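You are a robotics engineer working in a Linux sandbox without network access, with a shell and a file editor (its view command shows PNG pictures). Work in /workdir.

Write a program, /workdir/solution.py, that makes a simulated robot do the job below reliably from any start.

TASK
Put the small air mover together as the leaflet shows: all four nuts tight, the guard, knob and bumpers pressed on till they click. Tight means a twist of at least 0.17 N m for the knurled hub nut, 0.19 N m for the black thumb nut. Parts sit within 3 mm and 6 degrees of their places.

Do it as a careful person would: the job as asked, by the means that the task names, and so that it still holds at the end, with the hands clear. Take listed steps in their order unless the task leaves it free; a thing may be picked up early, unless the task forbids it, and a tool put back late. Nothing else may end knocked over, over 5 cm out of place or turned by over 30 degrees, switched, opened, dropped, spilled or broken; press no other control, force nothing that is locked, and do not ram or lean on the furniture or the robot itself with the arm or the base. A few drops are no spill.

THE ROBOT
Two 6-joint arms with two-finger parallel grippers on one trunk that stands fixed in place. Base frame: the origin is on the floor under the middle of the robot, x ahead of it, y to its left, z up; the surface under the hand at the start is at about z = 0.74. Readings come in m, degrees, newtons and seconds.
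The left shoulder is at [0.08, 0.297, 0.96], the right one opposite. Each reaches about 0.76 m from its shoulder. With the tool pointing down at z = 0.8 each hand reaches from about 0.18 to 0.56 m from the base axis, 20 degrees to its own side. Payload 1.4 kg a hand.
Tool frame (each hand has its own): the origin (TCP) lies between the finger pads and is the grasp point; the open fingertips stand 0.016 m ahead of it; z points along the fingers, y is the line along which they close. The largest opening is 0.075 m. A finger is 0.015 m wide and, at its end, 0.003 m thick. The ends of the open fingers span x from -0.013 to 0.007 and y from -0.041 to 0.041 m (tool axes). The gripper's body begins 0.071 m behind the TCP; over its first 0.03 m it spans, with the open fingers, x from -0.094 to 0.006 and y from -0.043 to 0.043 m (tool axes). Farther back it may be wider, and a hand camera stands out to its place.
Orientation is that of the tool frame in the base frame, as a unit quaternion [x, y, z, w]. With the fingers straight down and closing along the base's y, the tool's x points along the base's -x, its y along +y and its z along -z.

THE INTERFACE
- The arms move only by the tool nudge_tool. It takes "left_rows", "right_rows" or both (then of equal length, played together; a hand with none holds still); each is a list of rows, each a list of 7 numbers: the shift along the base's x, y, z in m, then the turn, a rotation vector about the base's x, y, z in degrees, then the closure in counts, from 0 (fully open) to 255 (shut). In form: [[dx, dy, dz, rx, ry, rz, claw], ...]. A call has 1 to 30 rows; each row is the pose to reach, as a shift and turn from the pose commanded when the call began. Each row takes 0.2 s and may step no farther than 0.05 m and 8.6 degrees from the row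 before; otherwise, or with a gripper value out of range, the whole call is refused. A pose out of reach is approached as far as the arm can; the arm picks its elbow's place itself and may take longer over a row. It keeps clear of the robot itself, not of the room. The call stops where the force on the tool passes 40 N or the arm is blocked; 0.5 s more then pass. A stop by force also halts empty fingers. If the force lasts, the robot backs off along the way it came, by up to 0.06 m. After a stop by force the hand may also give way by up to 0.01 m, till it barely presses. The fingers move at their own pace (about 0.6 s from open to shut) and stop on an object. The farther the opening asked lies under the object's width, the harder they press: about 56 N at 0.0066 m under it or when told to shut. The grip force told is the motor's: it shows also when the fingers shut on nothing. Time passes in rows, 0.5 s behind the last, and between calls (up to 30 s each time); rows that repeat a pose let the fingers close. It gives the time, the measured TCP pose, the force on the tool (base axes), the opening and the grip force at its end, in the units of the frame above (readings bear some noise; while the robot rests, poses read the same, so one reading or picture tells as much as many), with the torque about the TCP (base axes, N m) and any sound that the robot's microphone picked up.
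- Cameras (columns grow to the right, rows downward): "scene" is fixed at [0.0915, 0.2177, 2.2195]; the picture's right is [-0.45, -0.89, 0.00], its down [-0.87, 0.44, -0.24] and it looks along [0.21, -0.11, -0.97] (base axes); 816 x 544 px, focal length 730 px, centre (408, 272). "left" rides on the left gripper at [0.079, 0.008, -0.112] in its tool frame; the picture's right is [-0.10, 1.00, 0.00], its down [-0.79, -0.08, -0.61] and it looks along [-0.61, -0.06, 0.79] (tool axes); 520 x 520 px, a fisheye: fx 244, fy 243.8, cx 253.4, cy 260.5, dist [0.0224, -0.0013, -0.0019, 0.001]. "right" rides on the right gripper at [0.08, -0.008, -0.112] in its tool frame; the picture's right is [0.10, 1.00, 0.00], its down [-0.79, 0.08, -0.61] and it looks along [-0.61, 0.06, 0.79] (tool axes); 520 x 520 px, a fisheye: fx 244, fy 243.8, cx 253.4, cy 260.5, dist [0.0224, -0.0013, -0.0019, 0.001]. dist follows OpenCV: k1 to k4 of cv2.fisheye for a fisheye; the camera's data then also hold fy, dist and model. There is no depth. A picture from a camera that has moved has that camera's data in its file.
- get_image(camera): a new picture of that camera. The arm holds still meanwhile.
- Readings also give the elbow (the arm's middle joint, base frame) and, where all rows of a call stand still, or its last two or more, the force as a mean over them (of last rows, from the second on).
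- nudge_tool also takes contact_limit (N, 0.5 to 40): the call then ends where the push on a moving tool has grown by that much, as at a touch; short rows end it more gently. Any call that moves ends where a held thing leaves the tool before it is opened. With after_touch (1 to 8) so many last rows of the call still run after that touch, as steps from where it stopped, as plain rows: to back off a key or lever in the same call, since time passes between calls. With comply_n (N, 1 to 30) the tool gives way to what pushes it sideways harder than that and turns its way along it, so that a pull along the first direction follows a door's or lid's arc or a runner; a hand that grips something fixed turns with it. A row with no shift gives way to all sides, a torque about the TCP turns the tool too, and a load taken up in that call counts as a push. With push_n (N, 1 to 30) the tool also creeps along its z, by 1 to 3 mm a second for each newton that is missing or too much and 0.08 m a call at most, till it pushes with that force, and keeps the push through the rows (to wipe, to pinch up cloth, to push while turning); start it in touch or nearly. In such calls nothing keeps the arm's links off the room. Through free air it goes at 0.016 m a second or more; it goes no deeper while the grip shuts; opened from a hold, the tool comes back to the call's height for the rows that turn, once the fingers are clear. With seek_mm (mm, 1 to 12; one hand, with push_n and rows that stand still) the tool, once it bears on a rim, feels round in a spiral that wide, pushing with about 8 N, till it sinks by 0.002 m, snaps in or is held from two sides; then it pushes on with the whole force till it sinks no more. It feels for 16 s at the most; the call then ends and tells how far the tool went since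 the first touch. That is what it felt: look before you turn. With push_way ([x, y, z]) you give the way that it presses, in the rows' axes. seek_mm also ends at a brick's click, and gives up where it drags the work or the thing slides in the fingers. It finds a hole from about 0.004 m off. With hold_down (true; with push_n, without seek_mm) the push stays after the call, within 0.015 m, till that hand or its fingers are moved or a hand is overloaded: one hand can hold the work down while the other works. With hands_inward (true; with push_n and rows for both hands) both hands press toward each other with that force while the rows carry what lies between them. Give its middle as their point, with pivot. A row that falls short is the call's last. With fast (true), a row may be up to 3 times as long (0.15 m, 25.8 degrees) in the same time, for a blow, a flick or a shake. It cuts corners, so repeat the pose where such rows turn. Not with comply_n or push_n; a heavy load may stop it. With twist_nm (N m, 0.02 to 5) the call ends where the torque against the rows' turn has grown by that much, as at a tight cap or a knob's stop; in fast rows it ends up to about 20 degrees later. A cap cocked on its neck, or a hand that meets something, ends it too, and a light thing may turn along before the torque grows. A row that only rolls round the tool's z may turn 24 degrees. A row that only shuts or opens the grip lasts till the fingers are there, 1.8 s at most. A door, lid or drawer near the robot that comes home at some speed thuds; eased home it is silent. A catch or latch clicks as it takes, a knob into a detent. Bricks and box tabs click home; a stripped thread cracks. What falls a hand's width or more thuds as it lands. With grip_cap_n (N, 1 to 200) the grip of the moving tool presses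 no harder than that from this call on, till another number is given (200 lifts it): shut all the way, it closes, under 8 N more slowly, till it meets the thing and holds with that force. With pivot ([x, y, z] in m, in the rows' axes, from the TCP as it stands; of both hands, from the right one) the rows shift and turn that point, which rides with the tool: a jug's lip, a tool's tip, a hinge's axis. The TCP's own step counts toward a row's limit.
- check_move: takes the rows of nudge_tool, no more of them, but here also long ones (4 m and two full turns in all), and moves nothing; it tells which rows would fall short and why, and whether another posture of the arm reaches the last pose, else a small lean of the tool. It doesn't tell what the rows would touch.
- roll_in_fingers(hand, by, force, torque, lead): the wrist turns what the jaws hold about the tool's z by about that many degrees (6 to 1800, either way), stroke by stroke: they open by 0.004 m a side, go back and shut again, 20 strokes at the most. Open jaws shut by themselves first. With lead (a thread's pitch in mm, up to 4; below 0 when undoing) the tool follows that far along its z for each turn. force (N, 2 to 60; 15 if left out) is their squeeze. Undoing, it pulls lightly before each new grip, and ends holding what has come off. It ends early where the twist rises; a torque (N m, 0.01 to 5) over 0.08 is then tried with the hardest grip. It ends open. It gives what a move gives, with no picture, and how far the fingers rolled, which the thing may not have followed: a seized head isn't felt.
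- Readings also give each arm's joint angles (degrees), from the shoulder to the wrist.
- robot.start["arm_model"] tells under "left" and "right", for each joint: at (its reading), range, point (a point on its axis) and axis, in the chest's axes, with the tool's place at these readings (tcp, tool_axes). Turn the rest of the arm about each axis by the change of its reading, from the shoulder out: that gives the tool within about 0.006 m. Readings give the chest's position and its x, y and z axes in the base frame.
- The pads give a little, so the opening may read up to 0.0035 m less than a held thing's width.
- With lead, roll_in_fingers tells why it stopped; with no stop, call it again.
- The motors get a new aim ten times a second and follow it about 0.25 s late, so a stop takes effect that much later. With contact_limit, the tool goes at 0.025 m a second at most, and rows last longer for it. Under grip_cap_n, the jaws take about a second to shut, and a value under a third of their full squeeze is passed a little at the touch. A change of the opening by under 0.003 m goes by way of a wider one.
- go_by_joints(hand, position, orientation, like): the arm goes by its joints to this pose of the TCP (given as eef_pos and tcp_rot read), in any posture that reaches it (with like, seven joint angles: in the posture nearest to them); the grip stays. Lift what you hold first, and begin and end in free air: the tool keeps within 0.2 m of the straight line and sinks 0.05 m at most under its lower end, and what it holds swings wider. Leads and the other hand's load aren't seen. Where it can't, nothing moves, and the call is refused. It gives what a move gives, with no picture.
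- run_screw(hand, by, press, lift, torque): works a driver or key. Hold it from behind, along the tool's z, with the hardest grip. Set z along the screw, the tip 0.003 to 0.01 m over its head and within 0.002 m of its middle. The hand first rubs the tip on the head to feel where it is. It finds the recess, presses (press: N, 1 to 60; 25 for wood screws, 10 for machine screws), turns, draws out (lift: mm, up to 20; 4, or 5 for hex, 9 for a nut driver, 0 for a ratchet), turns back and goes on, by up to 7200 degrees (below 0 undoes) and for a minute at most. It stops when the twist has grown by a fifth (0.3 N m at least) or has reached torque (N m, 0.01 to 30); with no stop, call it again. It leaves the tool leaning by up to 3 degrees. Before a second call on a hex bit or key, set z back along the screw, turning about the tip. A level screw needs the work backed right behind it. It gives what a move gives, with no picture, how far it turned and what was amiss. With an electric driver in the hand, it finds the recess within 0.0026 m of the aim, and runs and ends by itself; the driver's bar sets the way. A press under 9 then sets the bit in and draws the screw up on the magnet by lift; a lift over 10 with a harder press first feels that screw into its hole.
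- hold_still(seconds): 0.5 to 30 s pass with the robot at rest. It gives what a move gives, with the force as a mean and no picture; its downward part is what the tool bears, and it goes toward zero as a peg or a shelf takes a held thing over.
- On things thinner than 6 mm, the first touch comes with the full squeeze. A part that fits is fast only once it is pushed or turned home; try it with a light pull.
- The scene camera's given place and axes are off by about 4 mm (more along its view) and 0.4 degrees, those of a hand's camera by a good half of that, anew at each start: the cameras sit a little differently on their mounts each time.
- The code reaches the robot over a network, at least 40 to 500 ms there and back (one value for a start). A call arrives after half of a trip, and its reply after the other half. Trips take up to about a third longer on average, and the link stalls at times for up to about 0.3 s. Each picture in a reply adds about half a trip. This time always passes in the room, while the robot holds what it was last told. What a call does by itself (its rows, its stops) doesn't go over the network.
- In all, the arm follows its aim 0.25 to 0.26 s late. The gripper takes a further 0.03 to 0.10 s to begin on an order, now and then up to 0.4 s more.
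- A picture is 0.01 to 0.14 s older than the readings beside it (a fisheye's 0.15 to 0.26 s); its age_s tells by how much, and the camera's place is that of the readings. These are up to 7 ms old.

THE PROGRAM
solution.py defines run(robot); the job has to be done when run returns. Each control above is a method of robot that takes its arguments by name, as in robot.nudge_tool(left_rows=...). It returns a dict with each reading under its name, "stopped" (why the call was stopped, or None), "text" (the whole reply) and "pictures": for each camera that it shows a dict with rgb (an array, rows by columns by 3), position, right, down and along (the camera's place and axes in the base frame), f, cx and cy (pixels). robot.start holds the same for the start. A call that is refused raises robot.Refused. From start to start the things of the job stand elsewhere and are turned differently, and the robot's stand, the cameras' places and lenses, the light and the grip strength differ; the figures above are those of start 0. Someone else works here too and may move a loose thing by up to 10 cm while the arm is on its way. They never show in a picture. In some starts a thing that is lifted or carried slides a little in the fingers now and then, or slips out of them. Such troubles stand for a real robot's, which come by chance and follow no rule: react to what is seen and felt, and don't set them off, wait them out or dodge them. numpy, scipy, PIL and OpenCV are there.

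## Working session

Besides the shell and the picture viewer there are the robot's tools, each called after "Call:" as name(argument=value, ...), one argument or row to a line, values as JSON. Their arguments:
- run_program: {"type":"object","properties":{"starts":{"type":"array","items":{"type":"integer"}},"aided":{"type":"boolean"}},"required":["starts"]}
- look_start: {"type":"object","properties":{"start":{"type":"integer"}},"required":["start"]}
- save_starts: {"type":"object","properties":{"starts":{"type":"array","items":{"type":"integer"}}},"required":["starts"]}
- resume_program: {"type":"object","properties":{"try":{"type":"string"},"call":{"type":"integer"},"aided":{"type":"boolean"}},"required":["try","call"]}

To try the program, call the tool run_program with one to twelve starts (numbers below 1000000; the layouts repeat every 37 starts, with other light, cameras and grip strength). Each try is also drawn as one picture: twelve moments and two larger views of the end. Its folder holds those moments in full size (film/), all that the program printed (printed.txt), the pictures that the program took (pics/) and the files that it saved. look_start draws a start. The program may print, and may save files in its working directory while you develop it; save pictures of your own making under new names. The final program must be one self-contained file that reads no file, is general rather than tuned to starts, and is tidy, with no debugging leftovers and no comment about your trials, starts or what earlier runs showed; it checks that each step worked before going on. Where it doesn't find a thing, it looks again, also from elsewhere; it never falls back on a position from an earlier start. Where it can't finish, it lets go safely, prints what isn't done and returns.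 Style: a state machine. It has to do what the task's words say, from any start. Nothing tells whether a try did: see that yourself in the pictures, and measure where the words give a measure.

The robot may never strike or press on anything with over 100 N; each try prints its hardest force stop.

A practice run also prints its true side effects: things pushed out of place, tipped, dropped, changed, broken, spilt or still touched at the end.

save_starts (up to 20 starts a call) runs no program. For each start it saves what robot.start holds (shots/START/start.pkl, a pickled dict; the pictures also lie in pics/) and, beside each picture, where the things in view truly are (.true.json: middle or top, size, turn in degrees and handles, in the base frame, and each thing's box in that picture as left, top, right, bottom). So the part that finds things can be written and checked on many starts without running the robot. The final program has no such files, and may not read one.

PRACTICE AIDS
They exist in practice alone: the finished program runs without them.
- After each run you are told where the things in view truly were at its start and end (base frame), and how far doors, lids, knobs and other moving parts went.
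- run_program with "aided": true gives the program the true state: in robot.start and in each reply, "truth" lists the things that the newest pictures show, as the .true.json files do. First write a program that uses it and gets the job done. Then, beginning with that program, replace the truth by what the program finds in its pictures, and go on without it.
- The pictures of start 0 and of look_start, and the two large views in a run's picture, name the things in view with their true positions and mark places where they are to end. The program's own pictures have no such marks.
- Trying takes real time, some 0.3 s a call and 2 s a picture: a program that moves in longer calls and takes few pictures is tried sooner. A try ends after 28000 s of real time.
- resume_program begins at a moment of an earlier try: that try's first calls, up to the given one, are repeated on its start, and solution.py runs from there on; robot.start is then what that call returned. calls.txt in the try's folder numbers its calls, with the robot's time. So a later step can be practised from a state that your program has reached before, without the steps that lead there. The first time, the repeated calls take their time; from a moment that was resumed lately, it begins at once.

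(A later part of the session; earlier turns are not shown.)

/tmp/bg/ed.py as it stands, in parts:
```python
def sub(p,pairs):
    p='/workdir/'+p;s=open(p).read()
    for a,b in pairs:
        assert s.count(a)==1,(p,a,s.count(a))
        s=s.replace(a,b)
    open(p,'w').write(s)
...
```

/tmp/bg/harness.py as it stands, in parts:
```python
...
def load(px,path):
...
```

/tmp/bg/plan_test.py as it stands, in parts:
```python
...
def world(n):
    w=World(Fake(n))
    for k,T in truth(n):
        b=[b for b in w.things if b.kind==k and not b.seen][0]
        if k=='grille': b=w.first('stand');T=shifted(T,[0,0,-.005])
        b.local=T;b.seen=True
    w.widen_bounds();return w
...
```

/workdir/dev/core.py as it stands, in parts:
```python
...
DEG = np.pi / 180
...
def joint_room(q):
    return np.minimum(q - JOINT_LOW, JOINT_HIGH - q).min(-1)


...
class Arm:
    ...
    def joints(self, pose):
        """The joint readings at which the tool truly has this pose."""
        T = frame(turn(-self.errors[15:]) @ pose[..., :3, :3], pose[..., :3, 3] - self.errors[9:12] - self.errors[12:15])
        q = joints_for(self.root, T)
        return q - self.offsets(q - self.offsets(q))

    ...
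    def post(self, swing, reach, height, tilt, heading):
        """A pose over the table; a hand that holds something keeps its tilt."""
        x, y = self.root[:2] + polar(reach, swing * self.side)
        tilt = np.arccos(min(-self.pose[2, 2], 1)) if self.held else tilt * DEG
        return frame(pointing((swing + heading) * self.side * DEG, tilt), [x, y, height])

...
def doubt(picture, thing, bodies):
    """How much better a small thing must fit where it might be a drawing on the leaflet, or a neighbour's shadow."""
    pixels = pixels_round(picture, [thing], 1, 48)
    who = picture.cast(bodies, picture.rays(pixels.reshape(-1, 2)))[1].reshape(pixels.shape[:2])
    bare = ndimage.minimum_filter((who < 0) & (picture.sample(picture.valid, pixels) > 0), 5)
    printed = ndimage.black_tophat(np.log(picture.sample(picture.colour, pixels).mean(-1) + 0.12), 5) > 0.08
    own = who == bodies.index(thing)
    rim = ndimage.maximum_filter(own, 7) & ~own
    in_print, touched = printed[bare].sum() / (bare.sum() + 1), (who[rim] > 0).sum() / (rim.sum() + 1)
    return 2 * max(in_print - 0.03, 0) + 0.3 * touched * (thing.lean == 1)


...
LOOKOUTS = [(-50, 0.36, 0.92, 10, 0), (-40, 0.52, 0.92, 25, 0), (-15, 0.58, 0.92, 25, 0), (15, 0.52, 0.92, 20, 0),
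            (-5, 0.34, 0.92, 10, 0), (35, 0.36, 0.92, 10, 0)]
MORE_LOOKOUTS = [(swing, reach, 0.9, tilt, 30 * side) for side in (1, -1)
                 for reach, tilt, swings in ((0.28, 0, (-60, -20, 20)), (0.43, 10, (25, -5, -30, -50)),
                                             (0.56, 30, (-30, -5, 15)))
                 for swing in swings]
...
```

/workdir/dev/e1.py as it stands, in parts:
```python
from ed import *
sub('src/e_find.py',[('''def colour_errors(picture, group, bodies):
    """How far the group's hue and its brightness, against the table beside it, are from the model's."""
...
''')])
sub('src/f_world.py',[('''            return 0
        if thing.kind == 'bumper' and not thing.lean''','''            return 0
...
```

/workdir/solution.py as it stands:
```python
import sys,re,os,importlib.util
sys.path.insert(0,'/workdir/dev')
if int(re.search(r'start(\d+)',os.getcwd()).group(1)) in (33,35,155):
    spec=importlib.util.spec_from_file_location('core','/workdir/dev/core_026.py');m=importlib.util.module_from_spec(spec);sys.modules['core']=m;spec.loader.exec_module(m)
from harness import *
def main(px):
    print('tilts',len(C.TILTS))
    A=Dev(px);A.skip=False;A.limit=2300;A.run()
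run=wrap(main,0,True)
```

```bash
cd /workdir/dev; export OMP_NUM_THREADS=1 OPENBLAS_NUM_THREADS=1; cat > t61.py <<'E'
from harness import *
from core import *
import glob
R=[]
P=LOOKOUTS+MORE_LOOKOUTS[:10]+[(-15,.56,.92,25,0),(-15,.57,.92,30,0),(-15,.56,.92,30,0),(-5,.54,.9,30,30)]
for f in sorted(glob.glob('/workdir/runs/028_start*/snap')):
    A,st=load(None,sorted(glob.glob(f+'/*.pkl'))[0])
    R+=[[joint_room(a.joints(a.post(*p)))/DEG for p in P] for a in A.world.arms]
R=np.array(R)
for p,r in zip(P,R.T): print(p,np.percentile(r,[0,50,100]).round(0),(r>0).mean())
E
python t61.py; tail -5 ../tmp/ph_a.txt | cut -c1-100; sed -n 90,140p dry.py
```

```text
(-50, 0.36, 0.92, 10, 0) [25. 29. 35.] 1.0
(-40, 0.52, 0.92, 25, 0) [22. 30. 40.] 1.0
(-15, 0.58, 0.92, 25, 0) [-13. -12. -12.] 0.0
(15, 0.52, 0.92, 20, 0) [ 5. 17. 30.] 1.0
(-5, 0.34, 0.92, 10, 0) [27. 30. 37.] 1.0
(35, 0.36, 0.92, 10, 0) [26. 29. 36.] 1.0
(-60, 0.28, 0.9, 0, 30) [23. 27. 32.] 1.0
(-20, 0.28, 0.9, 0, 30) [23. 27. 33.] 1.0
(20, 0.28, 0.9, 0, 30) [24. 27. 33.] 1.0
(25, 0.43, 0.9, 10, 30) [19. 24. 33.] 1.0
(-5, 0.43, 0.9, 10, 30) [19. 24. 33.] 1.0
(-30, 0.43, 0.9, 10, 30) [18. 23. 32.] 1.0
(-50, 0.43, 0.9, 10, 30) [18. 23. 31.] 1.0
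(-30, 0.56, 0.9, 30, 30) [-0. 16. 30.] 0.9583333333333334
(-5, 0.56, 0.9, 30, 30) [ 5. 17. 31.] 1.0
(15, 0.56, 0.9, 30, 30) [ 7. 18. 32.] 1.0
(-15, 0.56, 0.92, 25, 0) [-13. -12.  18.] 0.4166666666666667
(-15, 0.57, 0.92, 30, 0) [-12.  11.  27.] 0.9583333333333334
(-15, 0.56, 0.92, 30, 0) [ 9. 20. 32.] 1.0
(-5, 0.54, 0.9, 30, 30) [23. 30. 41.] 1.0
028_start59 45 [('bumper', [0.53, 0.31], 1), ('bumper', [0.57, 0.2], 1), ('bumper', [0.33, 0.25], 1)
ended (13, 'get_image', 'nudge_tool')
014_start2 22 [('bumper', [0.43, -0.27], 1), ('bumper', [0.4, -0.27], 1), ('bumper', [0.74, 0.14], 0
ended (13, 'get_image', 'nudge_tool')
014_start4 15 [('bumper', [0.43, 0.47], 0)]
    def step(s,state):
        s.state=state;before=sum(s.troubles.values())
        if state==State.REACH and s.rng.random()<s.push and s.leg.part.parent is None:
            l=s.leg;s.arm=l.arm;l.arm.open_to(l.grip.opening)
            with cl.suppress(Trouble): s.world.travel(l.arm,shifted(l.part.pose@l.hold,(l.overlap+.02)*UP))
            s.shove(l.part,20);return State.CHOOSE
        if state==State.CARRY and s.rng.random()<s.push/4 and s.leg.seat.base: s.shove(s.shell,20)
        if state==State.RELEASE and s.leg.seat.base:
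            p=s.arm.held;p.local=inverse(s.arm.pose)@tool_for(s.arm,s.leg.seat.pose)@p.local
        new=super().step(state)
        if state==State.GRASP: s.jolt(*((2,6) if s.rng.random()<s.slide else (.7,1.5)))
        if new==State.REACH:
            l=s.leg;s.trace.append(f"{l.part.kind[:3]}{'>' if l.seat.base is None else ':'}{l.arm.name[0]}{np.degrees(np.arccos(-l.hold[2,2])):.0f}/{l.cost:.1f}")
        if s.verbose: print(state.name,s.seat.kind,s.trace[-1:] if new==State.REACH else '',np.degrees(joints_for(s.arm.root,s.arm.read)).round())
        return new
def make(n,seed,jitter=0):
    patch();A=Dry(Fake());A.setup(layouts()[n],np.random.default_rng([n,seed]),jitter,OWN.get(n));A.push=.04+.01*jitter;return A
def trial(a):
    n,seed,jitter=a;t0=time.process_time();f=io.StringIO()
    with cl.redirect_stdout(f):
        A=make(n,seed,jitter)
        try: A.run()
        except Exception: traceback.print_exc(file=f)
    c=collections.Counter(f.getvalue().strip().split('\n'));ok='The air mover is assembled.' in c
    print('OK  ' if ok else 'FAIL',a,f'cpu{time.process_time()-t0:.0f}','HELD' if A.arm.held else '','; '.join(f'{k} x{v}' for k,v in c.items() if 'assembled' not in k and 'go home' not in k),flush=True)
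if __name__=='__main__':
    seeds=range(int(sys.argv[1]),int(sys.argv[2]));jitter=int(sys.argv[3]);L=[int(a) for a in sys.argv[4:]] or sorted(layouts())
    for seed in seeds:
        for n in L: trial((n,seed,jitter))
```

```bash
cd /workdir/dev; export OMP_NUM_THREADS=1 OPENBLAS_NUM_THREADS=1; mkdir -p ../tmp/old; cp ../tmp/ph_0*.pkl ../tmp/old/; (timeout 300 python ph.py 028_start72 028_start35 028_start59 028_start73 > ../tmp/ph_a.txt 2>&1 &) ; timeout 300 python ph.py 028_start155 028_start71 014_start5 014_start2 > ../tmp/ph_b.txt 2>&1; sleep 10; cut -c1-700 ../tmp/ph_a.txt ../tmp/ph_b.txt; python - <<'E'
import pickle,collections
for f in '028_start72 028_start35 028_start59 028_start73 028_start155 028_start71 014_start5 014_start2'.split():
    a,b=[collections.Counter(o['kind'] for o in pickle.load(open(f'/workdir/tmp/{d}ph_{f}.pkl','rb')) if o['ds']<.035) for d in ('old/','')]
    print(f,sum(a.values()),a-b)
E
```

```text
ended (24, 'get_image', 'nudge_tool')
028_start72 32 [('bumper', [0.47, 0.14], 0), ('bumper', [0.27, 0.12], 2), ('bumper', [0.48, 0.13], 0), ('bumper', [0.48, 0.13], 0), ('bumper', [0.48, 0.13], 0), ('bumper', [0.3, 0.29], 0), ('bumper', [0.51, -0.73], 1)]
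ended (11, 'nudge_tool', 'get_image')
028_start35 15 []
028_start59 40 [('bumper', [0.3, 0.34], 0), ('bumper', [0.3, 0.34], 0), ('bumper', [0.44, -0.63], 0)]
028_start73 46 [('bumper', [0.37, -0.22], 1), ('bumper', [0.28, 0.09], 0), ('bumper', [0.28, 0.09], 0), ('bumper', [0.28, 0.09], 0), ('bumper', [0.28, 0.09], 0), ('bumper', [0.28, 0.09], 0)]
028_start155 79 [('bumper', [0.35, 0.12], 1), ('bumper', [0.35, 0.12], 0), ('bumper', [0.35, 0.12], 0), ('bumper', [0.35, 0.12], 0), ('bumper', [0.35, 0.12], 0), ('bumper', [0.35, 0.12], 1), ('bumper', [0.35, 0.12], 0), ('bumper', [0.35, 0.12], 0)]
028_start71 42 [('bumper', [0.32, 0.07], 0), ('bumper', [0.5, 0.45], 0), ('bumper', [0.5, 0.44], 0), ('bumper', [0.32, 0.07], 0), ('bumper', [0.32, 0.07], 0), ('bumper', [0.32, 0.07], 0)]
ended (13, 'get_image', 'nudge_tool')
014_start5 18 [('bumper', [0.61, 0.25], 0), ('bumper', [0.25, 0.05], 0)]
ended (13, 'get_image', 'nudge_tool')
014_start2 20 [('bumper', [0.74, 0.14], 0), ('bumper', [0.36, 0.33], 1)]
028_start72 25 Counter()
028_start35 15 Counter()
028_start59 37 Counter()
028_start73 40 Counter()
028_start155 71 Counter()
028_start71 36 Counter()
014_start5 16 Counter()
014_start2 18 Counter()
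```

```bash
cd /workdir/dev; export OMP_NUM_THREADS=1 OPENBLAS_NUM_THREADS=1; cat > ph4.py <<'E'
from ph3 import *
ims=[]
for o in O:
    if (o['f'],round(o['at'][0],2)) in (('014_start2',.74),('014_start2',.36),('028_start59',.44),('028_start73',.37),('028_start72',.51),('028_start72',.27),('014_start5',.61)) and o['kind']=='bumper':
        im=cv2.resize(np.clip(o['seen']*150,0,255).astype(np.uint8)[::-1,::-1,::-1],(200,200),interpolation=cv2.INTER_CUBIC);ims.append(im);print(o['f'],o['n'],o['at'],o['lean'],o['match'],o['shown'],o['F'],o['size'])
cv2.imwrite('v.png',np.hstack(ims))
E
python ph4.py | tail -8
```

```text
014_start5 7 [0.61 0.25 0.75] 0 0.7660737096194344 24 [0.03 0.02 0.   0.15 0.77] [18.01 22.04]
028_start59 17 [ 0.44 -0.63  0.75] 0 0.7564065397047861 16 [0.   0.   0.   0.   0.48] [22.09 20.74]
028_start72 3 [0.27 0.12 0.75] 2 0.7404286650550589 38 [0.   0.   0.   0.   0.69] [23.38 19.64]
028_start72 22 [ 0.51 -0.73  0.75] 1 0.7074579411401045 28 [0.03 0.02 0.63 0.33 0.43] [11.1  11.55]
028_start73 3 [ 0.37 -0.22  0.75] 1 0.7112672646961018 33 [0.02 0.   0.01 0.22 0.68] [14.35 14.33]
028_start73 9 [0.37 0.42 0.75] 0 0.857174541894175 24 [0.01 0.   0.   0.   0.78] [21.76 19.86]
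028_start73 11 [0.37 0.42 0.75] 0 0.8623900818585085 19 [0.   0.   0.   0.   0.69] [21.1  20.66]
028_start73 27 [0.37 0.42 0.75] 0 0.8504626890206836 26 [0.   0.   0.   0.   0.87] [17.37 18.3 ]
```

View /workdir/dev/v.png

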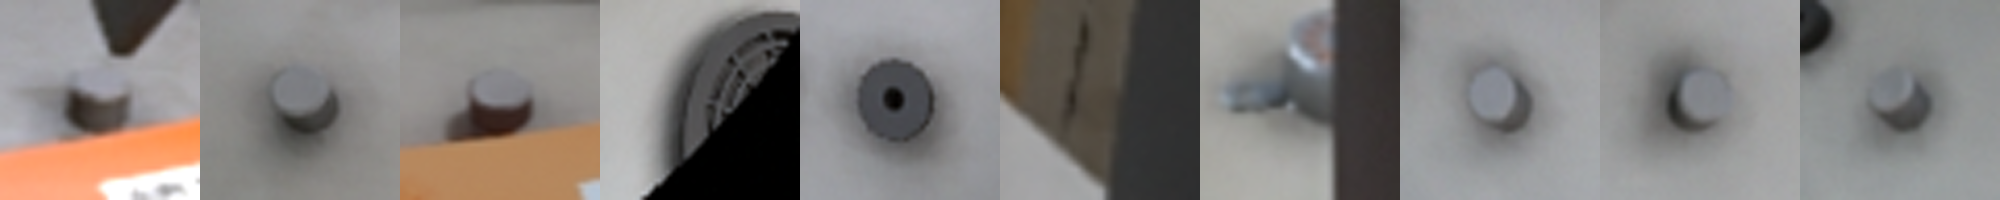

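```bash
cd /workdir/dev; export OMP_NUM_THREADS=1 OPENBLAS_NUM_THREADS=1; cat > e2.py <<'E'
from ed import *
sub('src/e_find.py',[("+ 0.3 * touched * (thing.lean == 1)","+ 0.3 * touched")])
sub('src/f_world.py',[("(-15, 0.58, 0.92, 25, 0)","(-15, 0.56, 0.92, 30, 0)")])
E
PYTHONPATH=. python e2.py && python build.py; python lint.py core.py | tail -5 | cut -c1-300
(timeout 280 python dry.py 0 1 0 $(seq 0 18) > ../tmp/dry_a.txt 2>&1 &); timeout 280 python dry.py 0 1 0 $(seq 19 36) > ../tmp/dry_b.txt 2>&1; sleep 15; wc -l ../tmp/dry_?.txt; cat ../tmp/dry_?.txt | grep -v 'cpu[0-9]*  $' | cut -c1-250
```

```text
unused ['_', '__init__', 'arrange', 'choose', 'drag', 'feel', 'finish', 'grasp', 'recover', 'screw', 'search', 'survey']
undefined ['trouble']
long lines []
[]
 19 ../tmp/dry_a.txt
 18 ../tmp/dry_b.txt
 37 total
```

```bash
cd /workdir; cat src/g_plan.py
```

```text
# ---------------------------------------------------------------- seats and holds

# The leaflet's steps: the part, what it goes on, where, the heights (mm) at which it rests and at which it
# first meets its seat, and how it is fastened.
LEAFLET = [
    ('mount', 'lower', PINS, 7, 31.2, None),
    ('motor', 'lower', [O], 21, 31.2, None),
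    ('impeller', 'motor', [O], 28, 62.7, None),
    ('hub nut', 'motor', [O], 58, 62.7, 'screw'),
    ('knob', 'lower', [KNOB_SHAFT], 34, 44, 'press'),
    ('capacitor', 'lower', [SOCKET], 16, 32, None),
    ('grille', 'lower', [SLOT], 7, 43, None),
    ('upper', 'lower', [O], 44, 60, None),
    ('nut', 'lower', POSTS, 98, 103.6, 'screw'),
    ('bumper', 'upper', PEGS, 47, 55.3, 'press'),
    ('guard', 'upper', [O], 55, 61, 'press'),
]
# How far each nut runs down its thread, and the thread's pitch.
THREADS = {'hub nut': (7 * MM, 1.05 * MM), 'nut': (6 * MM, 1.0 * MM)}
LIFT, HOVER = 0.025, 0.006


@dataclass(eq=False)
class Seat:
    """A place for a part on another part or, without a base, on the table; the part may be set down with a cant."""
    kind: str
    base: Body
    local: np.ndarray
    depth: float = 0.0
    fastening: str = None
    cant: np.ndarray = field(default_factory=lambda: np.eye(4))
    part: Body = None
    attempts: int = 0
    turned: float = 0.0
    done: bool = False

    @property
    def gates(self):
        """The heights over its rest at which the part has to be in line; the upper shell passes the grille first."""
        return (42 * MM, self.depth) if self.kind == 'upper' and self.base else (self.depth,)

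    @property
    def approach(self):
        """The height over its rest to which the part is carried."""
        return self.depth + max(LIFT, 0.35 * SHAPES[self.kind].radius)

    @property
    def pose(self):
        return (self.local if self.base is None else self.base.pose @ self.local) @ self.cant

    def miss(self, part):
        """How far the part is from this seat, where the two meet: the upper shell at its ears, all else at its foot."""
        mouth = np.array([[0, 0, 44 * MM * (self.kind == 'upper')]])
        return (carried(part.pose, mouth) - carried(self.pose, mouth))[0]

    def skew(self, part):
        """How far the part leans, and how far it is turned, against this seat."""
        yaw = wrapped(yaw_of(part.pose) - yaw_of(self.pose), PERIOD[self.kind]) if self.kind in PERIOD else 0.0
        return norm(part.pose[:3, 2] - self.pose[:3, 2]), yaw


@dataclass(frozen=True)
class Grip:
    """How a part is held (mm, degrees): how low the fingertips go, how wide it is there, how much wider the jaws
    open, how far from the centre they sit, the lines they may close along, and the tool's best tilt."""
    tip: float
    width: float
    slack: float = 14
    radius: float = 0
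    lines: range = range(0, 360, 10)
    tilt: float = 0
    centre: tuple = O

    @property
    def opening(self):
        return (self.width + self.slack) * MM

    def outline(self):
        """Points on the open hand and, with a margin behind them, on the shut fingers."""
        shut = gripper_points(self.width * MM) - [3 * MM, 0, 0]
        return np.r_[gripper_points(self.opening), shut[(shut[:, 2] < 14 * MM) & (shut[:, 2] > -20 * MM) & (shut[:, 0] < 0)]]


GRIPS = {
    'mount': Grip(3, 20), 'nut': Grip(4, 25), 'hub nut': Grip(3, 24), 'bumper': Grip(6, 20), 'knob': Grip(4, 28),
    'capacitor': Grip(27, 26), 'motor': Grip(36, 7.5), 'impeller': Grip(8, 25.5), 'guard': Grip(14, 24),
    'grille': Grip(56, 4.5, 16, lines=range(0, 360, 180)),
    'upper': Grip(33, 43, 18, 68.5, range(100, 350, 10), 20),
    'lower': Grip(20, 4, 18, 88, range(100, 350, 10), 20),
}
PEG_GRIPS = [Grip(48.5, 7.5, centre=peg) for peg in PEGS]
PAD = np.array([0, 0, 9 * MM])
TILTS = np.array([0, 10, 20, 30, 38, 45, 51, 55, 59]) * DEG
LINES = np.arange(0, 360, 10)


def hold_pose(grip, tilt, side, line):
    """The tool's pose in the part's frame, with the jaws closing along this line (degrees)."""
    tilt, side, line = np.broadcast_arrays(tilt, side, line)
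    R = pointing((line + side) * DEG, tilt)
    spot = np.stack([*polar(grip.radius, line), 7 * (np.cos(tilt) + np.abs(np.sin(tilt)))], -1) + [*grip.centre, grip.tip]
    return frame(R, spot * MM - R @ PAD)


def crowding(room):
    return np.where(room > 1.5 * MM, 12 * np.exp(-np.abs(room) / (3 * MM)), np.inf)


@functools.lru_cache(None)
def holds(kind, grip):
    """All holds on a part, by tilt, side and line, and how awkward each is in itself."""
    tilt, side, line = np.meshgrid(TILTS, [90, -90] if grip.radius else [90], LINES, indexing='ij')
    poses = hold_pose(grip, tilt, side, line)
    room = SHAPES[kind].distance(carried(poses, gripper_points(grip.opening)).reshape(-1, 3))
    cost = (tilt / DEG - grip.tilt) ** 2 / (20 if grip.tilt else 30) ** 2
    cost += crowding(room.reshape(*tilt.shape, -1).min(-1) + MM)
    return poses, np.where(np.isin(line, grip.lines), cost - cost.min(), np.inf)


def strain(arm, tools, rise):
    """How awkward these tool poses, and those so much above them, are for the arm's joints."""
    q = arm.joints(tools)
    room = np.minimum(joint_room(q), joint_room(arm.joints(shifted(tools, rise * UP))))
    cost = (q[..., 5] / (110 * DEG)) ** 2 + (45 * DEG / q[..., 2]) ** 5 + 2 * np.exp(-np.abs(room) / (5 * DEG))
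    return np.where(room > 0, cost, np.inf)


def tool_costs(world, arm, part, tools, rise):
    """How awkward these tool poses are: for the joints, the hand's room and the camera, or as they have failed."""
    cost = strain(arm, tools, rise)
    usable = np.isfinite(cost)
    if usable.any():
        tools = tools[usable]
        cost[usable] += crowding(world.clearance(tools, part.grip.outline, part))
        cost[usable] += 3 * world.blinded(arm, shifted(tools, (rise - LIFT + HOVER) * UP), part)
        for off in (difference(tools, failed) for failed in world.failures):
            cost[usable] += 4 * np.exp(-norm(off[:, 3:]) / (50 * DEG)) * (norm(off[:, :2]) < 0.03)
    return cost


def hold_costs(world, part, poses, rise, roughly=False):
    """The costs of all holds, by arm, tilt, side and line, for the part standing in these poses."""
    tools, own = holds(part.kind, part.grip)
    usable = np.isfinite(own)
    tools = poses[..., None, :, :] @ tools[usable]
    table = np.full(poses.shape[:-2] + (2,) + own.shape, np.inf)
    table[..., usable] = own[usable] / 2 + np.stack(
        [strain(arm, tools, rise) if roughly else tool_costs(world, arm, part, tools, rise) for arm in world.arms], -2)
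    return table


def alike(table, kind):
    """For each hold, the cost of the best one that the part's symmetry makes equal to it."""
    steps = round(PERIOD.get(kind, 10 * DEG) / (10 * DEG))
    return np.tile(table.reshape(*table.shape[:-1], -1, steps).min(-2), len(LINES) // steps)


def least(table):
    return table.min((-1, -2, -3, -4))


def pick_cost(world, part):
    return least(hold_costs(world, part, part.pose, LIFT))


# ---------------------------------------------------------------- planning

RELAY_COST, HARD_PICK = 3.0, 8.0
# By how many degrees a righting may fall short of a quarter turn, and at what cost: onto a broad base, and a narrow one.
RIGHTINGS = ((0, 0), (10, 0.5), (20, 2), (28, 5)), ((0, 0), (7, 1), (14, 4))
AS_IT_LIES = 90, 12


@dataclass
class Leg:
    """One hand takes one part, by this hold, to this seat."""
    arm: Arm
    part: Body
    grip: Grip
    hold: np.ndarray
    seat: Seat
    cost: float
    righting: bool = False

    @property
    def overlap(self):
        """How far the fingertips go down beside the part."""
        return min(np.ptp(self.part.shape.points @ self.part.pose[2, :3]) - self.grip.tip * MM, 0.03)


def best_leg(world, part, table, seat):
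    index = np.unravel_index(table.argmin(), table.shape)
    return Leg(world.arms[index[0]], part, part.grip, holds(part.kind, part.grip)[0][index[1:]], seat, table[index])


NO_LEG = Leg(None, None, None, None, None, np.inf)


def cheapest(legs):
    return min(legs, key=lambda leg: leg.cost, default=NO_LEG)


def free_poses(world, part, taken=()):
    """Poses in which the part could stand on the table, clear of all else and of these poses of the lower shell."""
    x, y = (np.arange(a, b, 0.035) for a, b in zip(*world.bounds))
    yaws = np.arange(0, PERIOD.get(part.kind, 30 * DEG) - DEG, 30 * DEG)
    poses = np.array([upright(a, b, TABLE, yaw) for a, b, yaw in itertools.product(x, y, yaws)])
    poses = poses[np.min([norm(poses[:, :2, 3] - arm.root[:2]) for arm in world.arms], 0) < 0.6]
    points = carried(poses, part.shape.footprint())
    inside = (points[..., :2] > world.bounds[0] - 5 * MM) & (points[..., :2] < world.bounds[1] + 5 * MM)
    poses, points = poses[inside.all((1, 2))], points[inside.all((1, 2))]
    others = [b for b in world.things if b is not part] + [Body('lower', CASING, None, T) for T in taken]
    room = np.min([b.distance(points).min(1) for b in others], 0)
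    return poses[room > (0.012 if part.shape.radius > 0.05 else 0.028)]


def plan_stop(world, part, take, put=None, taken=()):
    """The best leg to a free place on the table from which the part can be taken on; its cost is that of both legs."""
    def totals(there):
        onward = least(there if put is None else there + put)
        return take + alike(there, part.kind) + onward[..., None, None, None, None] + RELAY_COST

    poses = free_poses(world, part, taken)
    poses = poses[::1 + len(poses) // 200]
    if not len(poses) or not np.isfinite(least(take)):
        return NO_LEG
    way = 2 * norm(poses[:, :3, 3] - part.place)
    order = np.argsort(least(totals(hold_costs(world, part, poses, LIFT, True))) + way)
    return cheapest(best_leg(world, part, totals(hold_costs(world, part, poses[k], LIFT)) + way[k],
                             Seat(part.kind, None, poses[k])) for k in order[:8])


def plan_righting(world, part, taken=()):
    """A leg that tips a toppled part about the line of the jaws, by so much of a quarter turn that it falls the rest.

    Where no hand can do that, the leg takes the part as it lies to a place where one can.
    """
    shape, lean = part.shape, part.lean * 90 * DEG
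    rest = shape.resting(lean)
    waist = carried(rest, min(part.grip.tip * MM + 0.009, shape.high[2] - 0.004) * UP[None])[0] / MM
    across = replace(part.grip, tip=max(waist[2] - 9.5, 2.5), centre=tuple(waist[:2]))
    ways = [(across, line, RIGHTINGS[bool(part.lean == 2 or shape.radius > 0.025)] + (AS_IT_LIES,)) for line in (0, 180)]
    if part.lean == 1:
        ways += [(replace(across, width=shape.high[2] / MM, centre=O), line, (AS_IT_LIES,)) for line in (90, 270)]
    spins = upright(0, 0, 0, np.arange(0, 360, 360 if part.lean == 1 else 15) * DEG)
    spots = free_poses(world, part, taken)
    spots = (spots[::1 + len(spots) // 25, None] @ upright(0, 0, 0, np.arange(0, 360, 30) * DEG)).reshape(-1, 4, 4)
    if not len(spots):
        return NO_LEG
    way = 2 * norm(spots[:, :3, 3] - part.place)
    later = spots @ hold_pose(across, -25 * DEG, 90, 180)
    onward = np.min([tool_costs(world, arm, part, later, LIFT) for arm in world.arms], 0)
    options = []
    for arm, (grip, line, rightings), tilt in itertools.product(world.arms, ways, np.arange(-35, 51, 5) * DEG):
        hold = inverse(rest) @ hold_pose(grip, tilt, 90, line)
        with imagined(part, grip=grip):
            take = tool_costs(world, arm, part, part.pose @ spins @ hold, LIFT)
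        for short, penalty in rightings if np.isfinite(take.min()) else ():
            put = shape.resting(lean - (90 - short) * DEG) @ hold
            drop = max(2 * MM - carried(put, grip.outline)[:, 2].min(), 0)
            tools = shifted(spots @ put, drop * UP)
            cost = take.min() + penalty + (drop / (4 * MM)) ** 2 + way + (onward if short == 90 else 0)
            if drop < 0.008:
                leg = Leg(arm, part, grip, spins[take.argmin()] @ hold, None, (cost + strain(arm, tools, LIFT)).min(), True)
                options.append((leg, cost, tools))
    legs = []
    for leg, cost, tools in sorted(options, key=lambda option: option[0].cost)[:5]:
        cost = cost + tool_costs(world, leg.arm, part, tools, LIFT)
        legs.append(replace(leg, seat=Seat(part.kind, None, tools[cost.argmin()] @ inverse(leg.hold)), cost=cost.min()))
    return cheapest(legs)


def plan_aside(world, part, taken):
    if part.lean:
        return plan_righting(world, part, taken)
    return plan_stop(world, part, hold_costs(world, part, part.pose, LIFT), taken=taken)


def plan_leg(world, part, seat):
    """The next leg of the part's way to its seat: straight there, or to a stop where it is gripped anew."""
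    if part.lean:
        return plan_righting(world, part)
    take = hold_costs(world, part, part.pose, LIFT)
    fetch = plan_fetch(world, part) if part.kind == 'upper' and least(take) > HARD_PICK else NO_LEG
    if fetch is not NO_LEG:
        return fetch
    grazing = (TILTS[:, None, None] / ((36 if part.kind == 'grille' else 26) * DEG)) ** 4
    put = alike(hold_costs(world, part, seat.pose, seat.approach), part.kind) + grazing
    leg = best_leg(world, part, take + put, seat)
    if leg.cost > (least(take) + least(put) + RELAY_COST + 0.5) and part.kind != 'grille':
        leg = cheapest([leg, plan_stop(world, part, take, put)])
    return leg


def way_between(start, end):
    step = difference(end, start)
    return np.array([nudged(start, share * step) for share in np.linspace(0, 1, 7)])


def in_the_way(world, shell, poses):
    """The things that the shell would meet in these poses, or would stand too close to in the last."""
    points = carried(poses, shell.shape.footprint())
    wanted = np.r_[np.full(len(poses) - 1, 0.008), 0.02]
    rooms = {b: b.distance(points).min(1) for b in world.things if b.parent is None and b is not shell}
    return [b for b, room in rooms.items() if (room < np.minimum(wanted, room[0] - MM)).any()]


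def clearing_cost(things):
    return sum(np.inf if b.kind in ('stand', 'lower') else 0.7 + 25 * b.shape.radius for b in things)


@contextlib.contextmanager
def imagined(body, **changes):
    before = dict(vars(body))
    vars(body).update(changes)
    yield
    vars(body).update(before)


def shut_off(world, shell, pose):
    """The small parts that no hand could get at once the shell stood, closed, in this pose."""
    small = [b for b in world.things if b.parent is None and b.seen and b.shape.radius < 0.032 and b.grip]
    with imagined(shell, local=pose, shape=CASING):
        return [b for b in small if 0 < b.place[0] - shell.place[0] and norm(b.place - shell.place) < 0.32
                and pick_cost(world, b) > HARD_PICK]


def plan_shell(world, seats):
    """The pose of the lower shell in which these seats are easiest to reach, counting the work of getting it there."""
    shell, grille = world.first('lower'), world.first('grille')
    x, y, _ = shell.place
    moves = itertools.product(np.arange(0, -0.22, -0.02), np.arange(-0.1, 0.11, 0.025), np.arange(-120, 121, 15) * DEG)
    poses = np.array([upright(x + dx, y + dy, TABLE, yaw_of(shell.pose) + yaw) for dx, dy, yaw in moves])
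    front = carried(poses, shell.shape.footprint())[..., 0].min(1)
    poses = np.r_[[shell.pose], poses[front > world.bounds[0, 0] - 0.01]]
    steps = difference(poses, shell.pose)
    cost = (norm(steps) > 1e-6) * (2.5 + 4 * norm(steps[:, :3]) + norm(steps[:, 3:]) / (60 * DEG))
    for seat in seats:
        spot = (poses @ seat.local)[:, :2, 3]
        side = np.sign(sum(b.place[1] for b in world.things if b.kind == seat.kind and b.root.seen))
        far = np.array([(np.maximum(norm(spot - arm.root[:2]) - 0.42, 0) / 0.13) ** 3 for arm in world.arms])
        cost += (far + [[RELAY_COST / 2 * (arm.side != side)] for arm in world.arms]).min(0)
        cost += 2 * far.min(0) * (seat.fastening == 'screw')
        cost += (np.maximum((0.39 if seat.kind == 'grille' else 0.3) - spot[:, 0], 0) / 0.03) ** 2
        if seat.kind == 'grille' and grille.root.seen:
            put = alike(hold_costs(world, grille, poses @ seat.local, seat.approach, True), 'grille')
            cost += np.minimum(least(hold_costs(world, grille, grille.pose, LIFT) + put), 30)
    best = np.inf, shell.pose
    for k in np.argsort(cost):
        if cost[k] > best[0]:
            break
        blockers = in_the_way(world, shell, way_between(shell.pose, poses[k]))
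        total = cost[k] + clearing_cost(blockers)
        if total < best[0]:
            stuck = [pick_cost(world, b) > 12 for b in shut_off(world, shell, poses[k])]
            best = min(best, (total + len(stuck) + 10 * sum(stuck), poses[k]), key=lambda t: t[0])
    return best[1]


def plan_drag(world, shell, goal, grip):
    """A hold on the shell by which one hand can draw it to the goal, or a good part of the way."""
    way = way_between(shell.pose, goal)
    pull = (goal[:3, 3] - shell.place) @ shell.pose[:3, :3]
    spots = holds(shell.kind, grip)[0][..., :2, 3]
    trailing = norm(pull) - spots @ pull[:2] / norm(spots)
    with imagined(shell, grip=grip):
        tables = hold_costs(world, shell, way, LIFT)
        return cheapest(best_leg(world, shell, tables[:n + 1].max(0) + tables[0] + 10 * trailing + 1.5 * (6 - n),
                                 Seat(shell.kind, None, way[n])) for n in (6, 4, 2))


def plan_fetch(world, shell):
    """The next leg in drawing the upper shell, where it is hard to lift, nearer by one of its pegs."""
    options = []
    for length, heading in itertools.product((0.04, 0.07, 0.1, 0.13), range(100, 261, 20)):
        way = way_between(shell.pose, shifted(shell.pose, [*polar(length, heading), 0]))
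        blockers = in_the_way(world, shell, way)
        cost = least(hold_costs(world, shell, way[-1], LIFT, bool(blockers)))
        if cost < HARD_PICK / 2 and np.isfinite(clearing_cost(blockers)):
            options.append((cost + 3 * clearing_cost(blockers) + 10 * length, way, blockers))
    legs = (plan_aside(world, blockers[0], way) if blockers
            else cheapest(plan_drag(world, shell, way[-1], grip) for grip in PEG_GRIPS)
            for _, way, blockers in sorted(options, key=lambda option: option[0]))
    return next((leg for leg in legs if np.isfinite(leg.cost)), NO_LEG)


def plan_strokes(world, nut, pose):
    """The arm, the tilt, and the first and last line (degrees) of the longest good stroke on a nut in this pose."""
    table = hold_costs(world, nut, pose, 0.012)[:, :, 0]
    own = holds(nut.kind, nut.grip)[1][:, 0] / 2
    worst, options = table - own, []
    for steps in range(1, 21):
        worst = np.maximum(worst, np.roll(table - own, steps, -1))
        cost = 40 / steps + worst + 2 * own
        arm, tilt, line = np.unravel_index(cost.argmin(), cost.shape)
        options.append((cost.min(), world.arms[arm], TILTS[tilt], LINES[line], LINES[line] - 10 * steps))
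    cost, *stroke = min(options, key=lambda option: option[0])
    if not np.isfinite(cost):
        raise Trouble(f'no hand has room to turn the {nut.kind}')
    return stroke
```

```bash
cd /workdir; cp dev/core.py solution.py; cp dev/core.py dev/core_029.py; rm -rf src_v12; cp -r src src_v12; head -30 solution.py; cd dev; export OMP_NUM_THREADS=1 OPENBLAS_NUM_THREADS=1; (nohup nice -n 19 python dry.py 1 4 3 > ../tmp/dry_c.txt 2>&1 &)
```

```text
"""Assembles the small air mover with two arms and their hand cameras.

Every part has a simple solid model. The models' edges are fitted to the hand cameras' pictures, and one
Kalman filter keeps the poses of the parts together with the errors of the arms and the camera mounts.
A state machine works through the leaflet: find a part, pick it, line it up, set it in, fasten and check it.
Lengths are in metres and angles in radians, except in the part models (mm) and where degrees are named.
"""
import collections
import contextlib
import enum
import functools
import itertools
from dataclasses import dataclass, field, replace

import cv2
import numpy as np
from scipy import linalg, ndimage, signal
from scipy.spatial.transform import Rotation

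MM = 1e-3
DEG = np.pi / 180
TABLE = 0.74
UP = np.array([0.0, 0.0, 1.0])


# ---------------------------------------------------------------- poses

def turn(vector):
    return cv2.Rodrigues(np.asarray(vector, float))[0]
```

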